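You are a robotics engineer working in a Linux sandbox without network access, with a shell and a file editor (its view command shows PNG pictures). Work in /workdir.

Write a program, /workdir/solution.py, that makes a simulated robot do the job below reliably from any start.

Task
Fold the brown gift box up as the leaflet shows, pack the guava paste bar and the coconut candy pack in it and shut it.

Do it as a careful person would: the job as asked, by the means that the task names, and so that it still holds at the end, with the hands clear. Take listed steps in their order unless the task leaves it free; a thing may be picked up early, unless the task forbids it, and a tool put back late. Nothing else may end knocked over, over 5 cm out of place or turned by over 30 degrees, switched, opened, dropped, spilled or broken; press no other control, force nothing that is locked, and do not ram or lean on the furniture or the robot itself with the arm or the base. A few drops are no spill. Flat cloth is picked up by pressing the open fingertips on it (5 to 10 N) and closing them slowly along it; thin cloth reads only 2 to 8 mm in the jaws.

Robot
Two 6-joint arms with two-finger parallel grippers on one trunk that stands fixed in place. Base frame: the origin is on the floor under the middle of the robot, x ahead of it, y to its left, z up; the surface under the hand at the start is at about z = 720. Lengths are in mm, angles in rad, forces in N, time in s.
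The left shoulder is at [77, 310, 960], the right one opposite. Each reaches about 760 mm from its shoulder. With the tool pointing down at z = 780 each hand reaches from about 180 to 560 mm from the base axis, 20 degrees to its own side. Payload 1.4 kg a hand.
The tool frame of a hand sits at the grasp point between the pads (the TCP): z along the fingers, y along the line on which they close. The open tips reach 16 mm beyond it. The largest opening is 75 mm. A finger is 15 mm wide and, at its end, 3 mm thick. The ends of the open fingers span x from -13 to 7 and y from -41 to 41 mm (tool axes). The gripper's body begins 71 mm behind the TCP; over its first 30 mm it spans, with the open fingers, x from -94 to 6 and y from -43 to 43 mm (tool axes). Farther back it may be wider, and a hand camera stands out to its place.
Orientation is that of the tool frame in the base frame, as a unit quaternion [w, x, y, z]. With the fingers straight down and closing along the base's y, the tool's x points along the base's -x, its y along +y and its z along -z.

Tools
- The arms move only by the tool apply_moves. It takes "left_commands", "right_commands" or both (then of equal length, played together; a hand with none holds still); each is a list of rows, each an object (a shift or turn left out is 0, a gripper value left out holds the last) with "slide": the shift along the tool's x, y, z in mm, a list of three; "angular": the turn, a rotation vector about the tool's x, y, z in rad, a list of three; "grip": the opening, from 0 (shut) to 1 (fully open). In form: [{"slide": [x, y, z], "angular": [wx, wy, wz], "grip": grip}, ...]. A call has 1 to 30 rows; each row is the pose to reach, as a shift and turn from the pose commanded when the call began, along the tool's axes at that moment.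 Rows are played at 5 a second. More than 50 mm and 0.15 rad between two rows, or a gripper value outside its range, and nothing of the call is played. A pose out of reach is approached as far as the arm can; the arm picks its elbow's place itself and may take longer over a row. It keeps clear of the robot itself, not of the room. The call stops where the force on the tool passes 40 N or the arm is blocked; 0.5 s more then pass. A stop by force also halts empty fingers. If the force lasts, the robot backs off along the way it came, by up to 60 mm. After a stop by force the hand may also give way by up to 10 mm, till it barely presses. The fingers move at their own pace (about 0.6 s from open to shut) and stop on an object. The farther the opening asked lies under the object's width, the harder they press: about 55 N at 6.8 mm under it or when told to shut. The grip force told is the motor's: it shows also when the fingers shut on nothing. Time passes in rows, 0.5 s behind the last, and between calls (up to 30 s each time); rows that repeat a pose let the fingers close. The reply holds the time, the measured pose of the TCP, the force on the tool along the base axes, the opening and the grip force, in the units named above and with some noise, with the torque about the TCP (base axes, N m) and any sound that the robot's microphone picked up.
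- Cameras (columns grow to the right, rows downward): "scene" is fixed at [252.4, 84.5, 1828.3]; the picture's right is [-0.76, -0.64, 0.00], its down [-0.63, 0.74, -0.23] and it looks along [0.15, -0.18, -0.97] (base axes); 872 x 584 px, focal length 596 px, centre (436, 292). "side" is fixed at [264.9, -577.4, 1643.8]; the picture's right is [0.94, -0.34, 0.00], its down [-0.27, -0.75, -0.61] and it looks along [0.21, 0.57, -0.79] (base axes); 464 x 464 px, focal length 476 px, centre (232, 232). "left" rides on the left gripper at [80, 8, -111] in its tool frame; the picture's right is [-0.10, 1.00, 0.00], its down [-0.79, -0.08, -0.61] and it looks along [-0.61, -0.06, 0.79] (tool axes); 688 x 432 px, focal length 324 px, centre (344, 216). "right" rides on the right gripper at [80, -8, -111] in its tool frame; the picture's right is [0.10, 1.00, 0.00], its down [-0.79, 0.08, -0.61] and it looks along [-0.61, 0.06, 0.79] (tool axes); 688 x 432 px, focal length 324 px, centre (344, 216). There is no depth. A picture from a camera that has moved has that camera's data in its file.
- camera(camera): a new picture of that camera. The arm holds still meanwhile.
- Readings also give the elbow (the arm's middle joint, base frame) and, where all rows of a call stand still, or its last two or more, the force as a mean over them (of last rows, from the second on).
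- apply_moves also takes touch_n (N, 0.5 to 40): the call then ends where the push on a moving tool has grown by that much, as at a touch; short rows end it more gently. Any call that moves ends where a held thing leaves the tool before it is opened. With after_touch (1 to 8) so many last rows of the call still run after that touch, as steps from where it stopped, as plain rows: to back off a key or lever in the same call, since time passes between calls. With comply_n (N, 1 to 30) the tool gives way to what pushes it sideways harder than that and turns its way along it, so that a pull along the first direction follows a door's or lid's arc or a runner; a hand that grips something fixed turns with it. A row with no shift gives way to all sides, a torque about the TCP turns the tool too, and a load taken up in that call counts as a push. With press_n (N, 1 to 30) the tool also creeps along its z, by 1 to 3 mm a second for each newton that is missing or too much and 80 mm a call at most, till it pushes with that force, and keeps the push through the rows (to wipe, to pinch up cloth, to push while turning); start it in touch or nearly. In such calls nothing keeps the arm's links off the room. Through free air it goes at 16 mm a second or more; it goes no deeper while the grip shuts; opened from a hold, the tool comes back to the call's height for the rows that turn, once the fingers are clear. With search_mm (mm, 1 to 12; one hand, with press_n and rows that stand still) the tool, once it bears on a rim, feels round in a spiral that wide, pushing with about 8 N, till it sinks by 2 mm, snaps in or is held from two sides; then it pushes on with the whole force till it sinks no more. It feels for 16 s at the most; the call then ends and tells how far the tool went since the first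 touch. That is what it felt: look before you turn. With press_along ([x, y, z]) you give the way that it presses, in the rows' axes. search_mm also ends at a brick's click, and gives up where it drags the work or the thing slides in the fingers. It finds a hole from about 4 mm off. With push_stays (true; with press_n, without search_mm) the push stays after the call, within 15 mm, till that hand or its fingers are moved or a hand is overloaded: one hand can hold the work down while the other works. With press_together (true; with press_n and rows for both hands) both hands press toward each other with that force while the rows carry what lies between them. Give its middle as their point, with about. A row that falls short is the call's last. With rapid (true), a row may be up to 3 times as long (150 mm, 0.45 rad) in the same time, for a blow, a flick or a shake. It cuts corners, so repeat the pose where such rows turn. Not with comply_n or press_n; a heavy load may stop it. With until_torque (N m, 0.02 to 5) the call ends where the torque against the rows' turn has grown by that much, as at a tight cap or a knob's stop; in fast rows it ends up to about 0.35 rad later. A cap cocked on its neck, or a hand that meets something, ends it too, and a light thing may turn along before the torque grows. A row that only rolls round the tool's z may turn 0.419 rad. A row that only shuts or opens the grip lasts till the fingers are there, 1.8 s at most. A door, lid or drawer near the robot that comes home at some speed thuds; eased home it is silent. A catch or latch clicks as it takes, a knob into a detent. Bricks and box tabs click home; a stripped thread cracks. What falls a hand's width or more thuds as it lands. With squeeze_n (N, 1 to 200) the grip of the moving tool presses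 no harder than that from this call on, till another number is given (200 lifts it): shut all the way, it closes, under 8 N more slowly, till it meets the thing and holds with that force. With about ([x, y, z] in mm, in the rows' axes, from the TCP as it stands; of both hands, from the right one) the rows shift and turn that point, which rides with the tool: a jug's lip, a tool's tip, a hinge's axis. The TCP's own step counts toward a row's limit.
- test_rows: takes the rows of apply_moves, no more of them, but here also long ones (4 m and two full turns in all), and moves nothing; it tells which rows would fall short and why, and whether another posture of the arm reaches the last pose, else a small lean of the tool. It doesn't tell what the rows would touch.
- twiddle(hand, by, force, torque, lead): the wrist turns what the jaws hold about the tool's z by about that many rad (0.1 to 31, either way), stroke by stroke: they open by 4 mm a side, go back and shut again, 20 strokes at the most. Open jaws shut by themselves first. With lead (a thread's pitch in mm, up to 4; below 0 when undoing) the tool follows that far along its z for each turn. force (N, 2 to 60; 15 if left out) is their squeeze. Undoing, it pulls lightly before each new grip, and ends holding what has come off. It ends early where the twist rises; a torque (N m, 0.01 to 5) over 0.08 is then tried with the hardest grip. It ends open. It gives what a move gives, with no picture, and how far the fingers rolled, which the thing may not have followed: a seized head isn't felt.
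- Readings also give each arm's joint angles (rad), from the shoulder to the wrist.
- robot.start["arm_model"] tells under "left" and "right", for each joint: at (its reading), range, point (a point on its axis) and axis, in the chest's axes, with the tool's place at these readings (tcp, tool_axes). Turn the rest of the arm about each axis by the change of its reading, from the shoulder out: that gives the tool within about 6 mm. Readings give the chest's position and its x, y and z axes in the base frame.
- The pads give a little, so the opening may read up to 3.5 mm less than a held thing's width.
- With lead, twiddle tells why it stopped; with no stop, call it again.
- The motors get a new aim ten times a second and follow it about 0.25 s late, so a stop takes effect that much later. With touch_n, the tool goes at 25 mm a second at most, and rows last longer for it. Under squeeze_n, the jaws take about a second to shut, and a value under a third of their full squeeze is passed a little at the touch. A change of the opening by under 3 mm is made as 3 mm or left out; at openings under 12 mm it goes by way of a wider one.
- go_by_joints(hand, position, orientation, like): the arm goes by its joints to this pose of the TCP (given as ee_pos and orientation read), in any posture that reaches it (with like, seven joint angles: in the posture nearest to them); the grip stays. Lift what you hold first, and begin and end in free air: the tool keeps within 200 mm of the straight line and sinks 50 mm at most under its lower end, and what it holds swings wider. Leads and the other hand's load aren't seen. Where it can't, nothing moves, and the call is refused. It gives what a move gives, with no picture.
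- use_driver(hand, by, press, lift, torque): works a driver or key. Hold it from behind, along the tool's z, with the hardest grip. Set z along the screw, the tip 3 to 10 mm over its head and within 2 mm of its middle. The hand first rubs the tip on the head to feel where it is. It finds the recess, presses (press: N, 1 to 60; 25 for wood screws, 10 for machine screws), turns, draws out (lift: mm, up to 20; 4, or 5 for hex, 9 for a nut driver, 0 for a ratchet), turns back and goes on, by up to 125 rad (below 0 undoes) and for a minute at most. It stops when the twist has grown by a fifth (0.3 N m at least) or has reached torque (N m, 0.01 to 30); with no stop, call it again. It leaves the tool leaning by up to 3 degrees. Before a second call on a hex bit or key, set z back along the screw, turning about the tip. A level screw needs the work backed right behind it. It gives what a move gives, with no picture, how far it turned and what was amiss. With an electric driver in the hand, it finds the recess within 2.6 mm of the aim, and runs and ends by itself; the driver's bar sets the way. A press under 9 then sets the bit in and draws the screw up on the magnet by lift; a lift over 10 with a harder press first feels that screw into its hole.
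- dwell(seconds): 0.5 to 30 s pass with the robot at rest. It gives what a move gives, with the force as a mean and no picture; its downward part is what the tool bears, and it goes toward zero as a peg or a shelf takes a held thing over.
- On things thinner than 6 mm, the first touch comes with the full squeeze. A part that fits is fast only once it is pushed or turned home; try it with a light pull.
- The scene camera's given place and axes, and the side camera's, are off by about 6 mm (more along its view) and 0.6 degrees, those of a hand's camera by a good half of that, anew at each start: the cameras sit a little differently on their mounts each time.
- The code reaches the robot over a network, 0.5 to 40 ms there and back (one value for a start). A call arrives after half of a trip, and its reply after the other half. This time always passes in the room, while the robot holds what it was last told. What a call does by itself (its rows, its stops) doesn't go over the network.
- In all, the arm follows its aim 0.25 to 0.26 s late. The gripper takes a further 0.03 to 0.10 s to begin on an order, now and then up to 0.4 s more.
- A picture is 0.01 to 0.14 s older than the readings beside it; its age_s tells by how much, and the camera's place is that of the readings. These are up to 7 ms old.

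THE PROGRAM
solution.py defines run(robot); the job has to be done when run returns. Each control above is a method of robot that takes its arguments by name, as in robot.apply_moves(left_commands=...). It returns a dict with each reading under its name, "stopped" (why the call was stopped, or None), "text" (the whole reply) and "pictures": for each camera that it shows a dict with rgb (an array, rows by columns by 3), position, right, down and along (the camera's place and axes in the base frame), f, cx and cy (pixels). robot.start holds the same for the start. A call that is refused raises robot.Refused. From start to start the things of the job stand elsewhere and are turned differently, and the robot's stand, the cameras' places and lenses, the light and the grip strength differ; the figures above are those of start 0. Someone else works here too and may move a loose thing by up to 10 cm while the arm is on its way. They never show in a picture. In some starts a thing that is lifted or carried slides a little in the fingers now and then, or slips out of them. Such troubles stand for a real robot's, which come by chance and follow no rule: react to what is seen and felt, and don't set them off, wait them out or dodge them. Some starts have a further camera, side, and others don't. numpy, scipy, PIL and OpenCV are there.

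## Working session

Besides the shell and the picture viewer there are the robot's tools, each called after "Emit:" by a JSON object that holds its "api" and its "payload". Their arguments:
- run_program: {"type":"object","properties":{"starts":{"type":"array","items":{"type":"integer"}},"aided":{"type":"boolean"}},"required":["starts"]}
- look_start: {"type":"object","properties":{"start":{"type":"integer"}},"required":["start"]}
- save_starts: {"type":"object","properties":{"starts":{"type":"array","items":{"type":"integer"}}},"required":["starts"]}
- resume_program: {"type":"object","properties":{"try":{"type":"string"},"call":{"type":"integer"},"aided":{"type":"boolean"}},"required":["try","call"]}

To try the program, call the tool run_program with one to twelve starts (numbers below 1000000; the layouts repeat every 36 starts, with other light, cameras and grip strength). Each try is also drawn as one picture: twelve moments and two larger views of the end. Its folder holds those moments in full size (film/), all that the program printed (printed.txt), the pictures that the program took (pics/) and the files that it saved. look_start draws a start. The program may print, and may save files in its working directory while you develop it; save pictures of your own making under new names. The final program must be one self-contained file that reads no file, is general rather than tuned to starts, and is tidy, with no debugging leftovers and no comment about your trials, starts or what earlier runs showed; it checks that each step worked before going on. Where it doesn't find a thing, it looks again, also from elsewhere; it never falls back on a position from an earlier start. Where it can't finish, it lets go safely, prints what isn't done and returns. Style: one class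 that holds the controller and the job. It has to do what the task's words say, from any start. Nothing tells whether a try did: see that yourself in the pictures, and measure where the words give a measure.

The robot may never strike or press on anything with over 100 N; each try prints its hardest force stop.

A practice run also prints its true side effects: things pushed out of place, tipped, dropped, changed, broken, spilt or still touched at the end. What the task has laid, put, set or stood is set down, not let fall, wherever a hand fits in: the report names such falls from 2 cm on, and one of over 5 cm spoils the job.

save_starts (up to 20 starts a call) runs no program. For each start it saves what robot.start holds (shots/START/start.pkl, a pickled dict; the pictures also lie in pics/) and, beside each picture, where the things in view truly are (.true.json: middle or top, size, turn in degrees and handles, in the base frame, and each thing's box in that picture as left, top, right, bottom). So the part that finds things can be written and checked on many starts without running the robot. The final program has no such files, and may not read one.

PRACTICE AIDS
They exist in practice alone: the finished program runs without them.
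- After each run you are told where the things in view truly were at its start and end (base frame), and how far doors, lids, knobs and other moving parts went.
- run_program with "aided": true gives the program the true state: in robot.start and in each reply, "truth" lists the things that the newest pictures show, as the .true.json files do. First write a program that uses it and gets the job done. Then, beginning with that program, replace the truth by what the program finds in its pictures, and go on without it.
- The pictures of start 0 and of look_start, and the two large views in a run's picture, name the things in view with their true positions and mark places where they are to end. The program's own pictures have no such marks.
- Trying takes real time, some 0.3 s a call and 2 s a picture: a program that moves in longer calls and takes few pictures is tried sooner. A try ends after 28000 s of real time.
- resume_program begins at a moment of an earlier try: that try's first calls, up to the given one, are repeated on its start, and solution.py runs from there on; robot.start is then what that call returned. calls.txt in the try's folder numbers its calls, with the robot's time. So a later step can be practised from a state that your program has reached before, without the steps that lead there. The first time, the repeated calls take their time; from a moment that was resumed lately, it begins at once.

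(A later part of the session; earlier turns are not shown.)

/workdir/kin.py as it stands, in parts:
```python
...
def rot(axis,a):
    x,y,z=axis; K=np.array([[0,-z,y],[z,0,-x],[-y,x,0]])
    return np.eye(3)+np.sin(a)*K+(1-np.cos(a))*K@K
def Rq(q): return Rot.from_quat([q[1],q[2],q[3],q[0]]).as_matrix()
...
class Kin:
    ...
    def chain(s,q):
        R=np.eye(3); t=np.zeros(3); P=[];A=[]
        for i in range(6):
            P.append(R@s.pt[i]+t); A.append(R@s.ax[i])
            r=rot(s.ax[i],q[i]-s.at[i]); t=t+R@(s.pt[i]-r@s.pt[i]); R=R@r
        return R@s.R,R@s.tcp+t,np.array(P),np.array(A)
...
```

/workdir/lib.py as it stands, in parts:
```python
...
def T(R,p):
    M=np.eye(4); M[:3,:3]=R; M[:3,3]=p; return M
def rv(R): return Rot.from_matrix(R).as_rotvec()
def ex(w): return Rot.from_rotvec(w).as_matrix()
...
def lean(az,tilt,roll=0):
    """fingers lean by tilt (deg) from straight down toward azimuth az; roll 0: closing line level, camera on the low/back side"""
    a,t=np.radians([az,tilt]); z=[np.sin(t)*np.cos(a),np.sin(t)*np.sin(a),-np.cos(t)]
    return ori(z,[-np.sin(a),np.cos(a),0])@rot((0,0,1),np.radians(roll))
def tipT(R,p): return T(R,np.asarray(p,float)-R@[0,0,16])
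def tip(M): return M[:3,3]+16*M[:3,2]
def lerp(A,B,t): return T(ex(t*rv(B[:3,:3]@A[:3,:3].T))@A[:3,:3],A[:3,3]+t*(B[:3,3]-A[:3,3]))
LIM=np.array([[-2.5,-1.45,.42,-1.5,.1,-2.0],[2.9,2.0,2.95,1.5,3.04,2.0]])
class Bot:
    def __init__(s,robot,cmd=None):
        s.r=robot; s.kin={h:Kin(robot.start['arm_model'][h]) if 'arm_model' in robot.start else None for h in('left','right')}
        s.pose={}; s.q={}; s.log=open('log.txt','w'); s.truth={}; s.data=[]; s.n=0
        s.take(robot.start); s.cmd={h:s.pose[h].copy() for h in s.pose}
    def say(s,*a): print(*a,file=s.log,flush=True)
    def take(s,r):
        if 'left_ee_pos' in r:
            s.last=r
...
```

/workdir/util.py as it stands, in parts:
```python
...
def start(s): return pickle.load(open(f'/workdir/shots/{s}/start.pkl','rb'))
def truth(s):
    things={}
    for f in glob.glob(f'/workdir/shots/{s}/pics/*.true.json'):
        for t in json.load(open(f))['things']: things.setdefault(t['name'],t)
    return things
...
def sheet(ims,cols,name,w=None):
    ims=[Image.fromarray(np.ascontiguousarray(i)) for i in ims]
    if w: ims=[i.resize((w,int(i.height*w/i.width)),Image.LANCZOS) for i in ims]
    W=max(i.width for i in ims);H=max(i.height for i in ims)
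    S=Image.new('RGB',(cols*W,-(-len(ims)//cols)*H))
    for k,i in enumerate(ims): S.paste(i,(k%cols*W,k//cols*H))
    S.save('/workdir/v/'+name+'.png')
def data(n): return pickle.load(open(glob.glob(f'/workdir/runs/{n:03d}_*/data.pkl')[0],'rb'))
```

View /workdir/v/a.png

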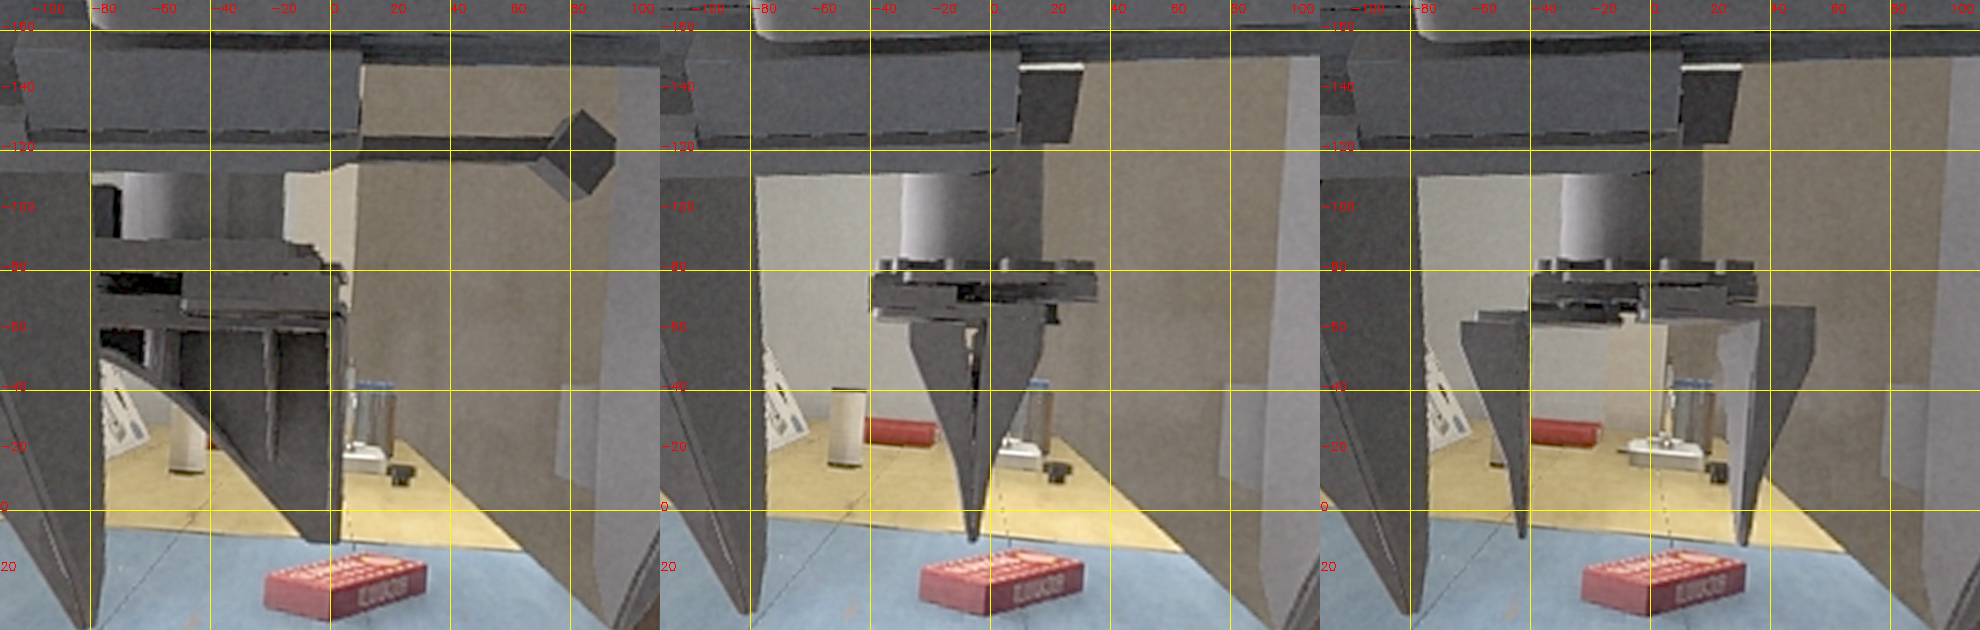

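```bash
cd /workdir; cat > box.py <<'E'
import numpy as np, cv2
from lib import T, rot, ex, rv
def _panels():
    P={'floor':(None,None,None,[(-88,-51.5),(88,-51.5),(88,51.5),(-88,51.5)]),
       'front':('floor',(0,-51.5),(0,-1),[(-85,-51.5),(-85,-114),(85,-114),(85,-51.5)]),
       'back':('floor',(0,51.5),(0,1),[(85,51.5),(85,114.5),(-85,114.5),(-85,51.5)]),
       'lid':('back',(0,114.5),(0,1),[(76.5,114.5),(76.5,213.5),(-76.5,213.5),(-76.5,114.5)]),
       'tuck':('lid',(0,213.5),(0,1),[(72.5,213.5),(72.5,252),(69,263),(62,269.5),(54,271.5),(-54,271.5),(-62,269.5),(-69,263),(-72.5,252),(-72.5,213.5)])}
    side={'outer':('floor',88,[(88,-52.7),(151,-52.7),(151,52.7),(88,52.7)]),
          'top':('outer',151,[(151,-48.5),(158,-48.5),(158,48.5),(151,48.5)]),
          'inner':('top',158,[(158,-48.3),(217.5,-45.3),(217.5,45.3),(158,48.3)]),
          'fear':('front',85,[(85,-111.7),(106,-110.7),(131.5,-96),(131.5,-58),(128,-54.5),(85,-54.5)]),
          'bear':('back',85,[(85,54.5),(128,54.5),(131.5,58),(131.5,96),(106,110.7),(85,111.7)]),
          'wing':('lid',76.5,[(76.5,116.7),(90,120.5),(104,129.7),(117.7,143.3),(130,159.5),(130,188),(76.5,206.7)])}
    for n,(par,x,poly) in side.items():
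        for s,t in((1,'R'),(-1,'L')):
            P[n+t]=(par+t if par in side else par,(s*x,0),(s,0),[(s*a,b) for a,b in poly][::s])
    return {n:(a,b,c,np.array(d,float)) for n,(a,b,c,d) in P.items()}
PAN=_panels(); NAMES=list(PAN)
TR={'front wall':'front','back wall':'back','lid':'lid','tuck flap':'tuck'}
for w,t in(('left','L'),('right','R')):
    TR.update({w+' outer wall':'outer'+t,w+' wall top':'top'+t,w+' inner wall':'inner'+t,w+' front ear':'fear'+t,w+' back ear':'bear'+t,w+' lid wing':'wing'+t})
def boxT(x,y,yaw,z=721.5): return T(rot((0,0,1),np.radians(yaw)),(x,y,z))
def frames(B,ang):
    F={}
    for n,(par,piv,out,_) in PAN.items():
        if par is None: F[n]=B; continue
        R=rot((out[1],-out[0],0),np.radians(ang.get(n,0))); p=np.r_[piv,0.]
        F[n]=F[par]@T(R,p-R@p)
    return F
def at(M,p): return np.asarray(p,float)@M[:3,:3].T+M[:3,3]
def camT(p): return T(np.c_[p['right'],p['down'],p['along']],p['position'])
def project(p,C,P):
    d=(P-C[:3,3])@C[:3,:3]; z=np.maximum(d[...,2],5)
    return np.stack([p['cx']-.5+p['f']*d[...,0]/z,p['cy']-.5+p['f']*d[...,1]/z],-1)
def draw(p,C,B,ang,col=(0,255,0),im=None):
    im=p['rgb'].copy() if im is None else im
    for n,M in frames(B,ang).items():
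        poly=PAN[n][3]; P=at(M,np.c_[poly,np.full(len(poly),1.5)])
        if ((P-C[:3,3])@C[:3,2]).min()>15: cv2.polylines(im,[np.round(project(p,C,P)*8).astype(np.int32)],True,col,1,cv2.LINE_AA,3)
    return im
def outline(step=4):
    P=[];N=[]
    for n,(_,_,_,poly) in PAN.items():
        for a,b in zip(poly,np.roll(poly,-1,0)):
            L=np.linalg.norm(b-a); t=(b-a)/L; nr=np.array([t[1],-t[0]]); k=max(1,int(L/step))
            for i in range(k):
                p=a+(i+.5)/k*(b-a); o=p+5*nr
                if any(cv2.pointPolygonTest(q[3].astype(np.float32),tuple(o),True)>-1 for q in PAN.values()): continue
                if abs(p[0])<12 and p[1]<-100 or abs(p[1])<11 and abs(p[0])>200: continue
                P.append(np.r_[p,1.5]);N.append(np.r_[nr,0])
    return np.array(P),np.array(N)
OP,ON=outline()
def sample(im,uv): return cv2.remap(im,uv[...,0].astype(np.float32),uv[...,1].astype(np.float32),cv2.INTER_LINEAR,borderValue=np.nan)
def fitflat(p,C,B,ranges=(40,30,20,12,8,5,3,3)):
    rgb=cv2.GaussianBlur(p['rgb'].astype(np.float32),(0,0),.8)
    g=(rgb[...,0]-rgb[...,2])/(rgb.sum(-1)+30)*3
    P=at(B,OP); N=ON@B[:3,:3].T; C=C.copy()
    for r in ranges:
        uv=project(p,C,P); tn=project(p,C,P+np.cross([0,0,1],N))-uv; tn/=np.linalg.norm(tn,axis=1)[:,None]+1e-9
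        nr=np.c_[tn[:,1],-tn[:,0]]; nr*=np.sign(((project(p,C,P+N)-uv)*nr).sum(1))[:,None]
        s=np.arange(-r-3,r+3.1,.5); prof=sample(g,uv[:,None]+s[:,None]*nr[:,None])
        ins=prof[:,:-8]; out=prof[:,8:]; resp=np.nan_to_num(np.where((ins>.25)&(out<-.12),prof[:,2:-6]-prof[:,6:-2],0))
        k=resp.argmax(1); i=np.arange(len(k)); ok=(resp[i,k]>.2)&((P-C[:3,3])@C[:3,2]>30)
        w=np.maximum(resp-.6*resp[i,k][:,None],0)*(np.abs(np.arange(resp.shape[1])-k[:,None])<5)
        e=(w*s[4:-4]).sum(1)/(w.sum(1)+1e-9)
        Jm=[]
        for j in range(6):
            d=np.zeros(6); d[j]=1; Jm.append(((project(p,C@T(ex(d[3:]/200),d[:3]),P)-uv)*nr).sum(1))
        Jm=np.array(Jm).T[ok]; e=e[ok]; d=np.zeros(6)
        for it in range(8):
            w=1/(1+((e-Jm@d)/(r/6+.2))**2)
            d=np.linalg.solve(Jm.T@(w[:,None]*Jm)+np.eye(6)*(r/10)**2,Jm.T@(w*e))
        C=C@T(ex(d[3:]/200),d[:3])
    res=e-Jm@d
    return C,ok.sum(),np.median(np.abs(res)),np.sqrt(np.diag(np.linalg.inv(Jm.T@Jm+1e-3*np.eye(6))))
E
cat > cal.py <<'E'
from util import *; from box import *; from lib import *
D=data(4); B=boxT(361,-76,-96.3); ims=[]; out=[]
for d in D[:33]:
    p=d['pic']; C0=camT(p); C,n,res,sd=fitflat(p,C0,B)
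    E=C@np.linalg.inv(C0)
    if d['cam']!='scene':
        M=d['pose'][d['cam']]; print(d['n'],d['cam'],n,'%.2f'%res,'sd %.1f'%sd.max(),'tip err',tip(E@M)-tip(M),'cam err',C[:3,3]-C0[:3,3],'rot',np.degrees(rv(E[:3,:3])),'rot(tool)',np.degrees(M[:3,:3].T@rv(E[:3,:3])))
    ims.append(draw(p,C,B,{},im=draw(p,C0,B,{},(255,0,0)))); out.append((d,C,n,res,sd))
sheet(ims[1:4]+ims[17:20],3,'a',600); pickle.dump(out,open('v/cal.pkl','wb'))
E
python3 cal.py
```

```text
4 left 123 0.12 sd 1.3 tip err [ 3.3  9.9 -2. ] cam err [6.8 7.6 6.3] rot [-2.   4.1  2. ] rot(tool) [-0.8  1.8 -4.6]
6 left 213 0.22 sd 0.4 tip err [-6.   6.  -1.1] cam err [-9.5  5.1 -0.1] rot [0.3 3.7 4.5] rot(tool) [ 1.9  0.7 -5.5]
8 left 141 0.20 sd 1.2 tip err [ 4.   7.7 -3.9] cam err [7.  2.4 4.5] rot [-1.6  3.7  2.9] rot(tool) [-1.2  2.3 -4.2]
10 left 238 0.24 sd 0.9 tip err [-1.6  2.2 -3.7] cam err [-1.6 -4.7 -0. ] rot [-0.4  2.7  5. ] rot(tool) [ 0.8  2.4 -5.1]
12 left 152 0.22 sd 1.5 tip err [-5.5 11.8 -2.5] cam err [-8.4 12.6 -2.9] rot [0.9 5.  3.2] rot(tool) [ 2.2  0.1 -5.6]
14 left 213 0.23 sd 0.6 tip err [-5.5  0.8 -1.6] cam err [-6.7 -2.8  0.4] rot [-0.1  2.8  4.9] rot(tool) [ 1.9  1.5 -5.1]
16 left 203 0.30 sd 0.7 tip err [ 5.3  4.2 -4. ] cam err [10.3 -3.   2.1] rot [-1.3  2.6  4.2] rot(tool) [-1.2  2.5 -4.2]
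18 left 206 0.24 sd 0.6 tip err [-8.2  6.7 -4.3] cam err [-10.7   6.1  -4.1] rot [-0.2  2.9  4.5] rot(tool) [ 2.   0.5 -5. ]
20 left 158 0.27 sd 1.3 tip err [ -0.7   6.  -11.3] cam err [-1.4  1.8 -8.1] rot [-2.2  2.7  3. ] rot(tool) [ 1.4  2.  -3.9]
22 left 206 0.26 sd 0.4 tip err [-4.8 -0.1 -0.5] cam err [-5.6 -4.4  1.3] rot [-0.5  2.3  5.1] rot(tool) [ 1.7  1.4 -5.2]
24 left 176 0.22 sd 0.4 tip err [-3.1  1.2 -0.2] cam err [-4.1 -2.7  1.4] rot [-0.3  2.3  5.4] rot(tool) [ 1.9  1.3 -5.4]
26 left 156 0.27 sd 1.0 tip err [-1.9  6.6 -9. ] cam err [-2.4  2.7 -5.9] rot [-1.9  2.9  3.4] rot(tool) [ 1.6  1.9 -4.2]
28 left 161 0.21 sd 2.1 tip err [-5.4  9.4 -0.7] cam err [-8.1 10.2 -1. ] rot [0.8 4.  4.4] rot(tool) [ 2.3  0.2 -5.6]
30 left 218 0.19 sd 0.4 tip err [-8.3  6.1 -0.9] cam err [-12.1   6.5  -1.8] rot [-0.2  5.1  2.8] rot(tool) [ 1.8  0.1 -5.6]
32 left 105 0.09 sd 1.8 tip err [-3.6 15.5 -4.1] cam err [-1.9 20.  -6.8] rot [0.8 2.8 5.1] rot(tool) [ 2.1 -1.6 -5.2]
34 left 171 0.25 sd 0.8 tip err [-2.7  4.7 -2.7] cam err [-3.9 -0.6  0.7] rot [0.7 2.9 4.8] rot(tool) [ 1.3  2.1 -5.1]
37 right 174 0.22 sd 0.9 tip err [-5.4 -5.5 -3.9] cam err [-2.5 -4.9  1.3] rot [-0.2  2.3 -0.2] rot(tool) [-0.7  2.2  0.1]
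39 right 194 0.18 sd 0.3 tip err [-4.7 -6.3  2. ] cam err [-1.8 -5.4  5.4] rot [-0.5  3.  -0.4] rot(tool) [-1.6  1.8  1.8]
41 right 129 0.14 sd 1.7 tip err [  3.1 -14.   -0. ] cam err [  7.  -10.1  -0.8] rot [-2.4  2.3 -0.7] rot(tool) [-3.2 -0.5  1.2]
43 right 231 0.26 sd 0.3 tip err [-3.9 -8.2  3. ] cam err [ 0.1 -6.1  5. ] rot [-1.   2.5 -0.7] rot(tool) [-2.2  1.4  0.9]
45 right 176 0.23 sd 0.9 tip err [-4.  -4.4 -2.6] cam err [-1.4 -3.9  3.4] rot [-0.1  2.9 -0.2] rot(tool) [0.1 2.4 1.7]
47 right 223 0.24 sd 0.7 tip err [-3.6 -8.1  1.8] cam err [ 0.1 -4.6  5.9] rot [-1.1  2.2 -0.9] rot(tool) [0.2 2.5 0.7]
49 right 204 0.26 sd 0.7 tip err [-3.5 -3.2  5.4] cam err [-0.9 -2.2  8.9] rot [-0.4  3.1 -0.5] rot(tool) [-1.1  1.8  2.3]
51 right 140 0.19 sd 1.3 tip err [ -1.1 -15.5  -2.5] cam err [  2.8 -13.2  -0.2] rot [-1.5  3.  -0.5] rot(tool) [-3.   0.8  1.3]
53 right 155 0.19 sd 0.8 tip err [ -5.1 -12.5  -5.7] cam err [ -1.8 -11.9  -2.5] rot [-0.5  3.  -0. ] rot(tool) [-2.7  0.9  1.2]
55 right 164 0.21 sd 1.6 tip err [ -2.3 -15.   -0.4] cam err [  0.8 -13.6  -0.4] rot [-1.3  2.8 -0.8] rot(tool) [-2.7  0.1  1.8]
57 right 180 0.27 sd 0.8 tip err [-5.  -9.1 -0.2] cam err [-0.6 -6.3  4.6] rot [-1.2  2.8 -0.5] rot(tool) [-1.9  2.4  0.3]
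59 right 214 0.24 sd 1.0 tip err [-6.1 -7.1 -3.4] cam err [-4.2 -5.4  2. ] rot [-1.1  2.8 -0.5] rot(tool) [-1.1  2.4  1.4]
61 right 175 0.37 sd 0.5 tip err [ 0.2 -3.4 -6.9] cam err [ 1.9 -3.5 -1.3] rot [-0.   2.3  0. ] rot(tool) [1.6 1.7 0.4]
63 right 261 0.29 sd 0.3 tip err [-4.6 -6.1 -1.9] cam err [-0.8 -5.2  0.9] rot [-0.3  2.9 -0.5] rot(tool) [-2.5  1.   1.1]
65 right 135 0.23 sd 1.1 tip err [ -1.4 -15.7  -2.5] cam err [  2.  -13.7  -2.1] rot [-1.5  2.7 -0.8] rot(tool) [-2.8 -0.2  1.6]
67 right 233 0.29 sd 0.4 tip err [-4.5 -5.1  4.2] cam err [-0.7 -3.7  6.3] rot [-0.6  2.6 -0.6] rot(tool) [-2.   1.6  1.2]
```

View /workdir/v/a.png

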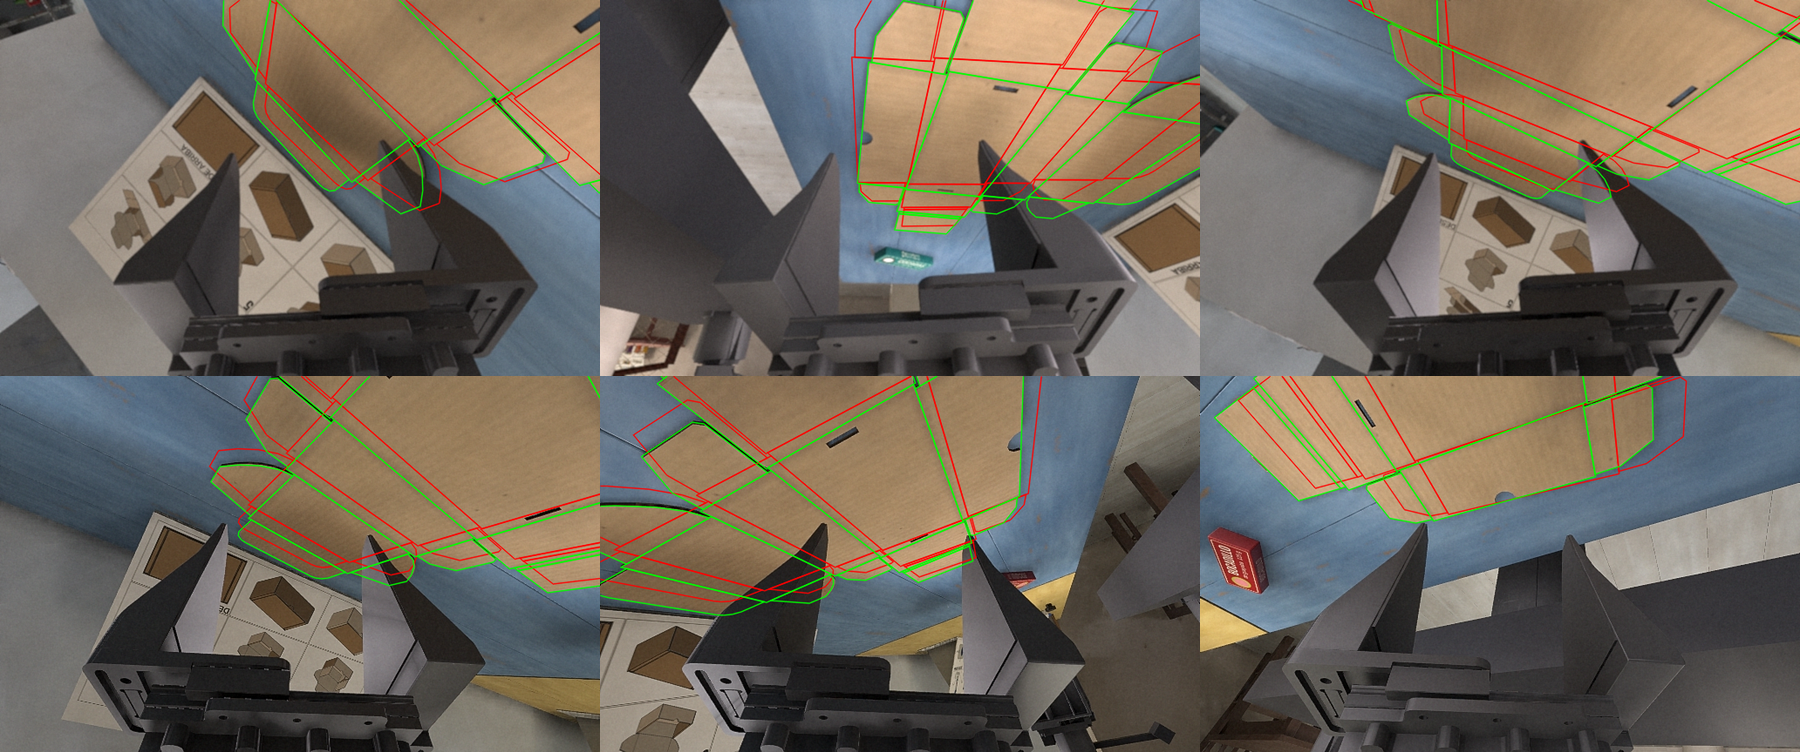

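```bash
cd /workdir; cat > cal2.py <<'E'
from util import *; from box import *; from lib import *
from scipy.optimize import least_squares
np.set_printoptions(precision=2)
out=pickle.load(open('v/cal.pkl','rb')); S=start(15)
MASS=[0,1.47,.98,.47,.4,.7]
def grav(k,q):
    R,p,P,A=k.chain(q)
    com=[P[0],(P[1]+P[2])/2,(P[2]+P[3])/2,(P[3]+P[4])/2,(P[4]+P[5])/2,p-R@[44,0,95]]
    return np.array([sum(MASS[j]*9.81e-3*A[i]@np.cross(com[j]-P[i],[0,0,-1]) for j in range(i,6)) for i in range(6)])
for h in('left','right'):
    k=Kin(S['arm_model'][h]); rows=[(d,C) for d,C,n,res,sd in out if d['cam']==h]
    Q=[k.ik(d['pose'][h][:3,:3],d['pose'][h][:3,3],d['q'][h])[0] for d,C in rows]
    G=[grav(k,q) for q in Q]
    print('ik vs read',np.abs(np.array(Q)-[d['q'][h] for d,C in rows]).max(0)*57)
    def res(x,mode):
        r=[]
        for (d,C),q,g in zip(rows,Q,G):
            dq=x[:6].copy()
            if 'g' in mode: dq+=x[18:24]*g
            if 'b' in mode: dq+=x[24:30]*np.tanh(g/.05)
            if 's' in mode: dq+=x[30:36]*(q-np.mean(Q,0))
            R,p,_,_=k.chain(q+np.radians(dq)); X=np.linalg.inv(d['pose'][h])@camT(d['pic'])
            Cm=T(ex(np.radians(x[12:15])),x[15:18])@T(R,p)@X@T(ex(np.radians(x[6:9])),x[9:12])
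            E=Cm@np.linalg.inv(C); M=d['pose'][h]
            r+=[*(tip(E@M)-tip(M)),*(np.degrees(rv(E[:3,:3]))*3)]
        return np.r_[r,x[:6]/3,x[6:9]/.4,x[9:12]/3,x[12:15]/[.1,.1,.4],x[15:18]/1,x[18:]/2]
    for mode in('','g','b','gb','s','gbs'):
        f=least_squares(res,np.zeros(36),args=(mode,)); r=f.fun[:len(rows)*6].reshape(-1,6)
        print(h,mode,'rms',np.sqrt((r**2).mean(0))/[1,1,1,3,3,3],'off',f.x[:6],'mount',f.x[6:12]); 
        if mode: print('       g',f.x[18:24],'b',f.x[24:30],'s',f.x[30:36])
E
python3 cal2.py
```

```text
ik vs read [0.11 0.11 0.23 0.15 0.13 0.17]
left  rms [1.23 1.41 1.24 0.21 0.24 0.25] off [-1.74  0.51  0.56  0.9  -1.76  3.97] mount [ 0.03 -0.08  0.01 -3.33  4.64 -0.82]
left g rms [1.15 1.04 1.14 0.24 0.24 0.26] off [-1.76  0.02 -0.94  0.66 -1.66  4.01] mount [-0.04 -0.14 -0.04 -3.23  4.06  0.08]
       g [-0.    0.01  0.37  0.37  0.67  0.01] b [0. 0. 0. 0. 0. 0.] s [0. 0. 0. 0. 0. 0.]
left b rms [1.23 1.42 1.24 0.2  0.23 0.26] off [-1.75  0.32  0.41  0.61 -1.76  3.96] mount [-0.02 -0.07  0.02 -3.28  4.45 -0.5 ]
       g [-0.  0.  0. -0.  0. -0.] b [0.   0.14 0.18 0.32 0.1  0.08] s [0. 0. 0. 0. 0. 0.]
left gb rms [1.11 1.01 1.14 0.25 0.24 0.27] off [-1.76  0.01 -0.66  0.45 -1.67  4.01] mount [-0.05 -0.13 -0.03 -3.21  4.04  0.14]
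       g [-0.    0.01  0.37  0.37 -0.51  0.01] b [-0.    0.   -0.29  0.21  0.23  0.11] s [0. 0. 0. 0. 0. 0.]
left s rms [0.98 0.92 1.28 0.22 0.22 0.27] off [-1.68  0.42  0.81  0.74 -1.69  3.98] mount [-0.05 -0.12 -0.01 -3.3   5.32 -0.72]
       g [-0.  0. -0. -0. -0.  0.] b [ 0.  0.  0.  0. -0. -0.] s [-0.76 -0.84 -0.82 -0.55 -0.48 -0.1 ]
left gbs rms [0.96 0.79 1.11 0.24 0.21 0.28] off [-1.55 -0.48 -0.57  0.66 -1.65  3.97] mount [-0.04 -0.14 -0.04 -3.2   5.03 -0.33]
       g [ 0.    0.13  0.23 -0.   -0.06  0.  ] b [-0.   -0.22 -0.25  0.31  0.26  0.04] s [-0.83 -1.43 -0.32 -0.4   0.13 -0.1 ]
ik vs read [0.08 0.09 0.15 0.15 0.12 0.09]
right  rms [0.92 1.5  0.68 0.25 0.18 0.2 ] off [-1.47 -0.34  0.38  2.42 -0.08  0.47] mount [ 0.    0.37  0.18  2.48  0.72 -4.  ]
right g rms [0.69 1.46 0.65 0.27 0.17 0.2 ] off [-1.51 -1.01  0.13  2.26 -0.08  0.48] mount [-0.03  0.41  0.22  2.34 -0.18 -2.96]
       g [-0.    0.04  0.07  0.63  0.55 -0.  ] b [0. 0. 0. 0. 0. 0.] s [0. 0. 0. 0. 0. 0.]
right b rms [0.94 1.5  0.67 0.25 0.18 0.2 ] off [-1.49 -0.26  0.28  1.68 -0.1   0.46] mount [-0.02  0.36  0.17  2.44  0.63 -3.82]
       g [ 0. -0.  0. -0. -0.  0.] b [ 0.   -0.11  0.12  0.76  0.05 -0.  ] s [0. 0. 0. 0. 0. 0.]
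right gb rms [0.69 1.45 0.64 0.27 0.17 0.2 ] off [-1.51 -0.72  0.09  1.58 -0.08  0.47] mount [-0.06  0.39  0.21  2.29 -0.2  -2.85]
       g [ 0.    0.05  0.07  0.63  0.15 -0.  ] b [-0.   -0.32  0.04  0.71  0.09 -0.02] s [0. 0. 0. 0. 0. 0.]
right s rms [0.83 1.28 0.67 0.27 0.18 0.2 ] off [-1.28 -0.03 -0.01  2.54 -0.02  0.45] mount [-0.08  0.4   0.22  2.11  0.94 -3.99]
       g [ 0.  0.  0. -0. -0.  0.] b [-0.  0. -0. -0. -0. -0.] s [-0.87 -0.63 -0.54 -0.57 -0.3   0.  ]
right gbs rms [0.74 1.28 0.65 0.27 0.18 0.2 ] off [-1.28  0.04  0.19  1.34 -0.1   0.44] mount [-0.13  0.36  0.2   2.08  0.73 -3.63]
       g [-0.   -0.01 -0.06  1.01  0.12 -0.  ] b [-0.    0.02  0.08  0.61  0.14 -0.06] s [-0.89 -0.38 -0.43  0.28  0.04  0.02]
```

```bash
cd /workdir; python3 - <<'E'
s=open('lib.py').read()
s=s[:s.index('class Bot:')]+'''
CAL={15:{'left':[-1.74,0.51,0.56,0.9,-1.76,3.97],'right':[-1.47,-0.34,0.38,2.42,-0.08,0.47]}}
def at(M,p): return np.asarray(p,float)@M[:3,:3].T+M[:3,3]
def ptT(R,p,c=(-1,0,16)): return T(R,np.asarray(p,float)-R@np.asarray(c,float))
class Bot:
    def __init__(s,robot,start=15):
        import util
        S=util.start(start)
        s.r=robot; s.kin={h:Kin(S['arm_model'][h]) for h in('left','right')}
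        s.dq={h:np.radians(CAL[start][h]) for h in s.kin}
        s.pose={}; s.q={}; s.raw={}; s.log=open('log.txt','w'); s.truth={}; s.data=[]; s.n=0
        s.take(robot.start if 'left_ee_pos' in robot.start else robot.dwell(seconds=.5)); s.cmd={h:s.pose[h].copy() for h in s.pose}; s.rcmd={h:s.raw[h].copy() for h in s.pose}
    def say(s,*a): print(*a,file=s.log,flush=True)
    def fk(s,h,q): return T(*s.kin[h].chain(q)[:2])
    def true(s,h,M):
        q=s.kin[h].ik(M[:3,:3],M[:3,3],s.q[h]-s.dq[h])[0]+s.dq[h]; return s.fk(h,q)
    def take(s,r):
        if 'left_ee_pos' in r:
            s.last=r
            for h in('left','right'):
                s.raw[h]=T(Rq(r[h+'_orientation']),r[h+'_ee_pos']); s.q[h]=np.array(r[h+'_joint angles'])[J]+s.dq[h]
                s.pose[h]=s.true(h,s.raw[h])
        for t in r.get('truth',[]): s.truth[t['name'].replace('brown gift box','box').replace('box ','')]=t
        return r
    def ik(s,h,M,q=None):
        q,ok=s.kin[h].ik(M[:3,:3],M[:3,3],s.q[h] if q is None else q)
        return q,ok and (q-s.dq[h]>LIM[0]).all() and (q-s.dq[h]<LIM[1]).all()
    def play(s,paths,grip={},**kw):
        n=max(len(p) for p in paths.values())
        for i in range(0,n,30):
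            a={}; raws={}
            for h,p in paths.items():
                p=(list(p)+[p[-1]]*(n-len(p)))[i:i+30]; C=s.rcmd[h]; rows=[]; q=s.q[h]; raws[h]=[C]
                for M in p:
                    q=s.ik(h,M,q)[0]; N=s.fk(h,q-s.dq[h]); raws[h].append(N)
                    D=np.linalg.inv(C)@N; row={'slide':D[:3,3].tolist(),'angular':rv(D[:3,:3]).tolist()}
                    if h in grip: row['grip']=grip[h]
                    rows.append(row)
                a[h+'_commands']=rows; s.cmd[h]=p[-1]; s.rcmd[h]=N
            r=s.take(s.r.apply_moves(**a,**kw)); s.n+=1
            extra=[l for l in r['text'].split('\\n') if not l.startswith(('left_','right_','time','chest','left joints','right joints'))]
            if extra: s.say('   !!',extra)
            if r['stopped']:
                for h in paths: s.cmd[h]=s.pose[h].copy(); s.rcmd[h]=s.raw[h].copy()
                break
        return r
    def line(s,A,B,v=20,w=.1):
        n=int(np.ceil(max(np.linalg.norm(B[:3,3]-A[:3,3])/v,np.linalg.norm(rv(B[:3,:3]@A[:3,:3].T))/w,1e-6)))
        return [lerp(A,B,(i+1)/n) for i in range(n)]
    def via(s,h,Ms,v=20):
        A=s.cmd[h]; out=[]; q=s.q[h]
        for B in Ms:
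            out+=s.line(A,B,v); A=B
        for M in out:
            q,ok=s.ik(h,M,q)
            if not ok: s.say('   IK?',h,M[:3,3],q.round(2).tolist()); break
        return out
    def move(s,h,*Ms,v=20,grip=None,hold=0,**kw):
        p=s.via(h,Ms,v); p+=[p[-1]]*hold
        return s.play({h:p},{} if grip is None else {h:grip},**kw)
    def shift(s,h,d,**kw):
        M=s.cmd[h].copy(); M[:3,3]+=d; return s.move(h,M,**kw)
    def setbox(s,x,y,yaw): s.yaw=yaw; s.B=T(rot((0,0,1),np.radians(yaw)),(x,y,720))
    def P(s,p,az,tilt,roll=0,c=(-1,0,16)): return s.B@ptT(lean(az,tilt,roll),p,c)
    def state(s,h,tag='',c=(-1,0,16)):
        Bi=np.linalg.inv(s.B); C,M=Bi@s.cmd[h],Bi@s.pose[h]
        s.say(f'{tag} #{s.n} {h} pt',at(M,c),'err',at(M,c)-at(C,c),'rot',np.degrees(rv(M[:3,:3]@C[:3,:3].T)),'F',Bi[:3,:3]@s.last[h+'_ft_force'],'w',s.last[h+'_width'])
    def shot(s,c,tag=''):
        r=s.take(s.r.camera(camera=c)); s.n+=1
        s.data.append(dict(n=s.n,tag=tag,cam=c,pic=r['pictures'][c],pose=dict(s.pose),raw=dict(s.raw),q=dict(s.q),cmd=dict(s.cmd),last={k:v for k,v in s.last.items() if k not in('pictures','truth')},truth=dict(s.truth)))
        return r
    def angles(s,tag=''):
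        from box import TR
        b=s.truth['box']
        s.say(f'{tag} #{s.n} box',b['centre'],b['yaw'],b['tilt'],{TR[n]:t['now'] for n,t in s.truth.items() if abs(t.get('now',0))>.5})
    def save(s): pickle.dump(s.data,open('data.pkl','wb'))
'''
open('lib.py','w').write(s)
E
cat > reach.py <<'E'
from util import *; from lib import *
S=start(15); K={h:Kin(S['arm_model'][h]) for h in('left','right')}
def solve(h,M):
    best=None
    for q0 in ([0,.8,1.2,.9,1.57,0],[0,.6,2,-.3,1.57,0],[.5,.8,1.5,0,1.,1],[.5,.8,1.5,0,2.1,-1],[.5,.8,1.5,0,1.,-1],[.5,.8,1.5,0,2.1,1]):
        q,ok=K[h].ik(M[:3,:3],M[:3,3],q0); q=(q+np.pi)%(2*np.pi)-np.pi
        if ok:
            m=min((q-LIM[0]).min(),(LIM[1]-q).min())
            if best is None or m>best[0]: best=(m,q)
            if m>0: break
    return best or (-9,None)
if __name__=='__main__':
  for p in((300,-20),(400,0),(500,0),(400,-200),(560,-110)):
    print('right hand tip at',p,'rows: tilt; cols: az -180..150 step 30; letters: roll 0(o) 90(+) -90(-) 180(x)')
    for tilt in(0,15,30,45,60,70):
        print('%3d'%tilt,' '.join(''.join(ch if solve('right',tipT(lean(az,tilt,r),(*p,730)))[0]>0 else '.' for ch,r in zip('o+-x',(0,90,-90,180))) for az in range(-180,180,30)))
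E
python3 reach.py
```

```text
right hand tip at (300, -20) rows: tilt; cols: az -180..150 step 30; letters: roll 0(o) 90(+) -90(-) 180(x)
  0 .+.x .+-x .+-x ..-x o.-x o.-x o.-. o+-. o+-. o+.. o+.x o+.x
 15 .+.x .+-x .+-x ..-x o.-x o.-x o.-. o+-. o+-. o+.. o+.x o+.x
 30 .+.x .+-. .+-. .+-x ..-x o.-x o.-x o+-. o+-. o+.. o+.x o+.x
 45 ..-. .... .... .... ..-x o.-x o.-x o+-. o+-. o+.. o+.x .+.x
 60 .... .... .... .... .... o.-x o.-x o.-. o... o+.. o+.x ...x
 70 .... .... .... .... .... ..-x o.-. .... .... o+.. o+.x ....
right hand tip at (400, 0) rows: tilt; cols: az -180..150 step 30; letters: roll 0(o) 90(+) -90(-) 180(x)
  0 .+.x .+-x .+-x ..-x o.-x o.-x o.-. o+-. o+-. o+.. o+.x o+.x
 15 .+.. .+-. .+-. ..-x o.-x o.-x o.-. o+-. o+-. o+.. o+.x o+.x
 30 .... .... .... .... o..x o.-x o.-. o+-. o+-. o+.. o+.x ...x
 45 .... .... .... .... .... o.-x o.-. o+-. o+-. o+.. o+.x ....
 60 .... .... .... .... .... o.-x o.-. o+-. o+-. o+.. o+.x ....
 70 .... .... .... .... .... o.-x o.-. o... o+.. o+.. o..x ....
right hand tip at (500, 0) rows: tilt; cols: az -180..150 step 30; letters: roll 0(o) 90(+) -90(-) 180(x)
  0 .... ..-. .+.. .... o... ...x .... .+.. ..-. .... ...x o...
 15 .... .... .... .... .... o..x o.-. o+-. o+-. o... o... ....
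 30 .... .... .... .... .... o.-x o.-. o+-. o+-. o+.x o... ....
 45 .... .... .... .... .... o.-x o.-. o+-. o+-. o+.x .... ....
 60 .... .... .... .... .... o.-x o+-. o+-. o+-. o+.. .... ....
 70 .... .... .... .... .... o.-x o+-. o+-. o+-. o+.. .... ....
right hand tip at (400, -200) rows: tilt; cols: az -180..150 step 30; letters: roll 0(o) 90(+) -90(-) 180(x)
  0 .+-x .+-x ..-x o.-x o.-x o.-. o+-. o+-. o+.. o+.x o+.x .+.x
 15 .+-x .+-x ..-x o.-x o.-x o.-. o+-. o+-. o+.. o+.x o+.x .+.x
 30 .+-. .+-. ..-x ..-x o.-x o.-. o+-. o+-. o+.. o+.x o+.x .+.x
 45 .... .... .... ..-x o.-x o.-. o+-. o+-. o+.. o+.x .+.x ..-.
 60 .... .... .... .... o.-x o.-. o.-. o... o+.. o+.x .... ....
 70 .... .... .... .... ..-x o.-. .... .... o+.. .+.x .... ....
right hand tip at (560, -110) rows: tilt; cols: az -180..150 step 30; letters: roll 0(o) 90(+) -90(-) 180(x)
  0 ..-. .+.. .... o... ...x .... .+.. ..-. .... ...x o... ....
 15 .... .... .... .... o..x o.-. o+-. o+-. o+.. o..x .... ....
 30 .... .... .... .... o..x o.-. o+-. o+-. o+.. o..x .... ....
 45 .... .... .... .... o... o.-. o+-. o+-. o+.. o..x .... ....
 60 .... .... .... .... .... o.-. o+-. o+-. o+.. o..x .... ....
 70 .... .... .... .... .... o.-. o+-. o+-. o+-. o..x .... ....
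```

```bash
cd /workdir; cat > solution.py <<'E'
import sys; sys.path.insert(0,'/workdir')
from lib import *
def run(robot):
    b=Bot(robot); b.setbox(361,-76,-96.3); P=b.P
    b.move('right',P((200,-80,150),90,20,-45),v=40)
    b.move('left',P((-55,25,60),30,25),P((-55,25,12),30,25),grip=0,v=30); b.state('left')
    for z in(6,2,-2,-6,-10):
        b.move('left',P((-55,25,z),30,25),hold=1); b.state('left',f'z{z}')
    c=(-1,39,16)
    b.move('right',P((40,-130,60),90,50,-90,c),P((40,-130,8),90,50,-90,c),grip=1,v=30); b.state('right','',c)
    for z in(3,0,-3):
        b.move('right',P((40,-130,z),90,50,-90,c),hold=1); b.state('right',f'z{z}',c)
    b.shot('right')
    for y in(-120,-114,-108,-102,-96):
        b.move('right',P((40,y,-3),90,50,-90,c),v=5); b.state('right',f'y{y}',c); b.angles()
    b.shot('right'); b.angles()
    for y,z in((-96,4),(-96,10),(-94,20),(-88,30),(-78,40),(-60,45)):
        b.move('right',P((40,y,z),90,50,-90,c),v=5); b.state('right',f'y{y} z{z}',c); b.angles()
    b.shot('right'); b.shot('side'); b.angles()
    b.move('right',P((40,-140,60),90,50,-90,c),v=20); b.shot('right'); b.angles()
    b.save()
E
```

```text
(no output)
```

Emit:
{"api": "run_program", "payload": {"starts": [15], "aided": true}}

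```text
start 15: the program ran to its end; ended at 27 s after 28 calls; force stops 0; side effects: sweets box is still touched; picture: runs/005_start15/film.png
truly, at the start (base frame, mm): brown gift box middle [361.0, -76.0, 721.0], turned -96.0 degrees; guava paste bar middle [310.0, 324.0, 730.0], turned -55.0 degrees; brown gift box inside top [365.0, -77.0, 723.0], turned -96.0 degrees; coconut candy pack middle [317.0, -425.0, 729.0], turned -29.0 degrees; brown gift box left wall top middle [378.0, 78.0, 721.0], turned to -0.0 degrees (shut 90.0, open 0.0); brown gift box left front ear middle [292.0, 40.0, 721.0], turned to -0.0 degrees (shut 90.0, open 0.0); brown gift box left inner wall middle [382.0, 111.0, 721.0], turned to -0.0 degrees (shut 90.0, open 0.0); brown gift box left outer wall middle [374.0, 43.0, 721.0], turned to -0.0 degrees (shut 90.0, open 0.0); brown gift box right outer wall middle [347.0, -195.0, 721.0], turned to -0.0 degrees (shut 90.0, open 0.0); brown gift box right wall top middle [343.0, -230.0, 721.0], turned to -0.0 degrees (shut 90.0, open 0.0); brown gift box right inner wall middle [340.0, -264.0, 721.0], turned to -0.0 degrees (shut 90.0, open 0.0); brown gift box left back ear middle [454.0, 22.0, 721.0], turned to 0.0 degrees (shut 90.0, open 0.0); brown gift box right front ear middle [268.0, -174.0, 721.0], turned to -0.0 degrees (shut 90.0, open 0.0); brown gift box right back ear middle [430.0, -192.0, 721.0], turned to 0.0 degrees (shut 90.0, open 0.0); brown gift box front wall middle [279.0, -67.0, 721.0], turned to 0.0 degrees (shut 90.0, open 0.0); brown gift box back wall middle [443.0, -85.0, 721.0], turned to -0.0 degrees (shut 90.0, open 0.0)
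truly, at the end (base frame, mm): brown gift box middle [361.0, -76.0, 721.0], turned -96.0 degrees; guava paste bar middle [310.0, 324.0, 730.0], turned -55.0 degrees; brown gift box inside top [365.0, -77.0, 723.0], turned -96.0 degrees; coconut candy pack middle [317.0, -425.0, 729.0], turned -29.0 degrees; brown gift box left outer wall middle [374.0, 43.0, 721.0], turned to 0.0 degrees (shut 90.0, open 0.0); brown gift box left back ear middle [454.0, 21.0, 721.0], turned to 0.0 degrees (shut 90.0, open 0.0); brown gift box back wall middle [444.0, -86.0, 721.0], turned to 0.0 degrees (shut 90.0, open 0.0); brown gift box left wall top middle [378.0, 77.0, 722.0], turned to -0.0 degrees (shut 90.0, open 0.0); brown gift box left front ear middle [292.0, 40.0, 722.0], turned to 0.0 degrees (shut 90.0, open 0.0); brown gift box front wall middle [279.0, -67.0, 722.0], turned to 0.0 degrees (shut 90.0, open 0.0); brown gift box left inner wall middle [382.0, 111.0, 722.0], turned to -0.0 degrees (shut 90.0, open 0.0); brown gift box left lid wing middle [536.0, 5.0, 721.0], turned to 0.0 degrees (shut 90.0, open 0.0); brown gift box lid middle [524.0, -95.0, 721.0], turned to -0.0 degrees (shut 90.0, open 0.0); brown gift box right back ear middle [430.0, -192.0, 722.0], turned to 0.0 degrees (shut 90.0, open 0.0); brown gift box right outer wall middle [348.0, -196.0, 722.0], turned to 0.0 degrees (shut 90.0, open 0.0); brown gift box right front ear middle [268.0, -174.0, 722.0], turned to 0.0 degrees (shut 90.0, open 0.0)
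truly, parts that move: brown gift box left wall top turns from 90 (shut) to 0 (open) degrees: -0 at the start, -0 to -0 on the way, -0 at the end; brown gift box left front ear turns from 90 (shut) to 0 (open) degrees: -0 at the start, -0 to -0 on the way, 0 at the end; brown gift box left inner wall turns from 90 (shut) to 0 (open) degrees: -0 at the start, -0 to -0 on the way, -0 at the end; brown gift box left outer wall turns from 90 (shut) to 0 (open) degrees: -0 at the start, -0 to -0 on the way, 0 at the end; brown gift box right outer wall turns from 90 (shut) to 0 (open) degrees: -0 at the start, -0 to -0 on the way, 0 at the end; brown gift box right wall top turns from 90 (shut) to 0 (open) degrees: -0 at the start, -0 to -0 on the way, -0 at the end; brown gift box right inner wall turns from 90 (shut) to 0 (open) degrees: -0 at the start, -0 to -0 on the way, -0 at the end; brown gift box left back ear turns from 90 (shut) to 0 (open) degrees: 0 at the start, 0 to 0 on the way, 0 at the end
```

```bash
cd /workdir; cat > show.py <<'E'
import sys; from util import *
d=sorted(glob.glob('/workdir/runs/*'))[-1]
print(d); print(open(d+'/log.txt').read())
try:
    D=pickle.load(open(d+'/data.pkl','rb')); ims=[]
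    for x in D:
        im=x['pic']['rgb'].copy()
        if x['cam'] in('left','right'): im=np.ascontiguousarray(im[::-1,::-1])
        cv2.putText(im,f"{x['n']} {x['tag']}",(5,20),0,.7,(255,255,0),2); ims.append(cv2.resize(im,(int(im.shape[1]*330/im.shape[0]),330),interpolation=cv2.INTER_AREA))
    sheet(ims,3,'a')
except Exception as e: print(e)
E
python3 show.py
```

```text
/workdir/runs/005_start15
 #2 left pt [-55.5  26.6  14.8] err [-0.5  1.6  2.8] rot [0.  0.  0.1] F [-0.5  0.6  1.6] w 0.0
z6 #3 left pt [-55.4  26.    8.6] err [-0.4  1.   2.6] rot [-0.1  0.1  0.2] F [-0.9 -0.5  0.7] w 0.0
z2 #4 left pt [-54.3  26.4   4.9] err [0.7 1.4 2.9] rot [0.1 0.  0. ] F [-0.3 -0.2  1.9] w 0.0
z-2 #5 left pt [-54.1  26.3   4.1] err [0.9 1.3 6.1] rot [ 0.1 -0.   0. ] F [-0.5  1.   1.5] w 0.0
z-6 #6 left pt [-54.9  26.8   3.7] err [0.1 1.8 9.7] rot [ 0.1 -0.   0.1] F [-1.4 -2.4  4.9] w 0.0
z-10 #7 left pt [-54.8  26.8   3.5] err [ 0.2  1.8 13.5] rot [ 0.1 -0.   0.1] F [-2.3 -3.4  7.2] w 0.0
   !! ["right hand out of reach, approached as far as the arm can: row 6 (row 6: the arm would meet the robot's body; short by 3.0 mm and 0.017 rad)"]
 #8 right pt [  95.7 -123.7   92.1] err [55.7  6.3 84.1] rot [-11.9  11.2 -15.7] F [1.  0.7 1.4] w 75.0
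   !! ["right hand out of reach, approached as far as the arm can: row 1 (row 1: the arm would meet the robot's body; short by 5.0 mm and 0.0 rad)"]
z3 #9 right pt [  95.7 -123.8   92.1] err [55.7  6.2 89.1] rot [-12.   11.2 -15.6] F [0.5 1.  0.6] w 75.0
   !! ["right hand out of reach, approached as far as the arm can: row 1 (row 1: the arm would meet the robot's body; short by 3.0 mm and 0.0 rad)"]
z0 #10 right pt [  95.7 -123.8   92.1] err [55.7  6.2 92.1] rot [-12.   11.2 -15.6] F [1.  0.6 1.2] w 75.0
   !! ["right hand out of reach, approached as far as the arm can: row 1 (row 1: the arm would meet the robot's body; short by 3.0 mm and 0.0 rad)"]
z-3 #11 right pt [  95.7 -123.8   92.1] err [55.7  6.2 95.1] rot [-12.   11.2 -15.6] F [ 0.1 -0.1  1. ] w 75.0
y-120 #13 right pt [  96.9 -113.4   90.7] err [56.9  6.6 93.7] rot [-11.7  11.4 -15.8] F [ 1.1 -1.3  0.8] w 75.0
 #13 box [361.0, -76.0, 721.0] -96.0 0 {}
y-114 #14 right pt [  98.8 -107.6   89.7] err [58.8  6.4 92.7] rot [-11.8  11.5 -15.8] F [ 0.9 -0.1  0.6] w 75.0
 #14 box [361.0, -76.0, 721.0] -96.0 0 {}
y-108 #15 right pt [  99.9 -102.1   88.2] err [59.9  5.9 91.2] rot [-11.7  11.4 -15.8] F [-0.1 -0.1  1.1] w 75.0
 #15 box [361.0, -76.0, 721.0] -96.0 0 {}
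y-102 #16 right pt [100.6 -97.3  85.9] err [60.6  4.7 88.9] rot [-11.7  11.1 -15.3] F [-0.7 -1.1  0.6] w 75.0
 #16 box [361.0, -76.0, 721.0] -96.0 0 {}
y-96 #17 right pt [102.3 -91.4  84.8] err [62.3  4.6 87.8] rot [-11.7  11.1 -15.4] F [-0.2 -0.1  0.4] w 75.0
 #17 box [361.0, -76.0, 721.0] -96.0 0 {}
 #18 box [361.0, -76.0, 721.0] -96.0 0 {}
y-96 z4 #19 right pt [105.9 -90.7  89.2] err [65.9  5.3 85.2] rot [-11.9  10.6 -15.5] F [ 0.3 -1.2 -1.7] w 75.0
 #19 box [361.0, -76.0, 721.0] -96.0 0 {}
y-96 z10 #20 right pt [106.8 -89.9  95.1] err [66.8  6.1 85.1] rot [-11.9  10.6 -15.5] F [-0.1 -0.8 -1.5] w 75.0
 #20 box [361.0, -76.0, 721.0] -96.0 0 {}
y-94 z20 #21 right pt [109.3 -86.1 104. ] err [69.3  7.9 84. ] rot [-11.9  10.6 -15.5] F [-0.  -0.5 -1. ] w 75.0
 #21 box [361.0, -76.0, 721.0] -96.0 0 {}
y-88 z30 #22 right pt [113.1 -78.7 112.6] err [73.1  9.3 82.6] rot [-12.   10.7 -15.5] F [ 1.3 -1.6 -2.4] w 75.0
 #22 box [361.0, -76.0, 721.0] -96.0 0 {}
y-78 z40 #23 right pt [117.6 -68.6 120.1] err [77.6  9.4 80.1] rot [-12.1  10.9 -15.4] F [-4.1 -0.1  0.4] w 75.0
 #23 box [361.0, -76.0, 721.0] -96.0 0 {}
y-60 z45 #24 right pt [122.7 -51.1 121.4] err [82.7  8.9 76.4] rot [-12.1  10.9 -15.6] F [ 1.  -1.4 -0.3] w 75.0
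 #24 box [361.0, -76.0, 721.0] -96.0 0 {}
 #26 box [361.0, -76.0, 721.0] -96.0 0 {}
 #28 box [361.0, -76.0, 721.0] -96.0 0 {}
```

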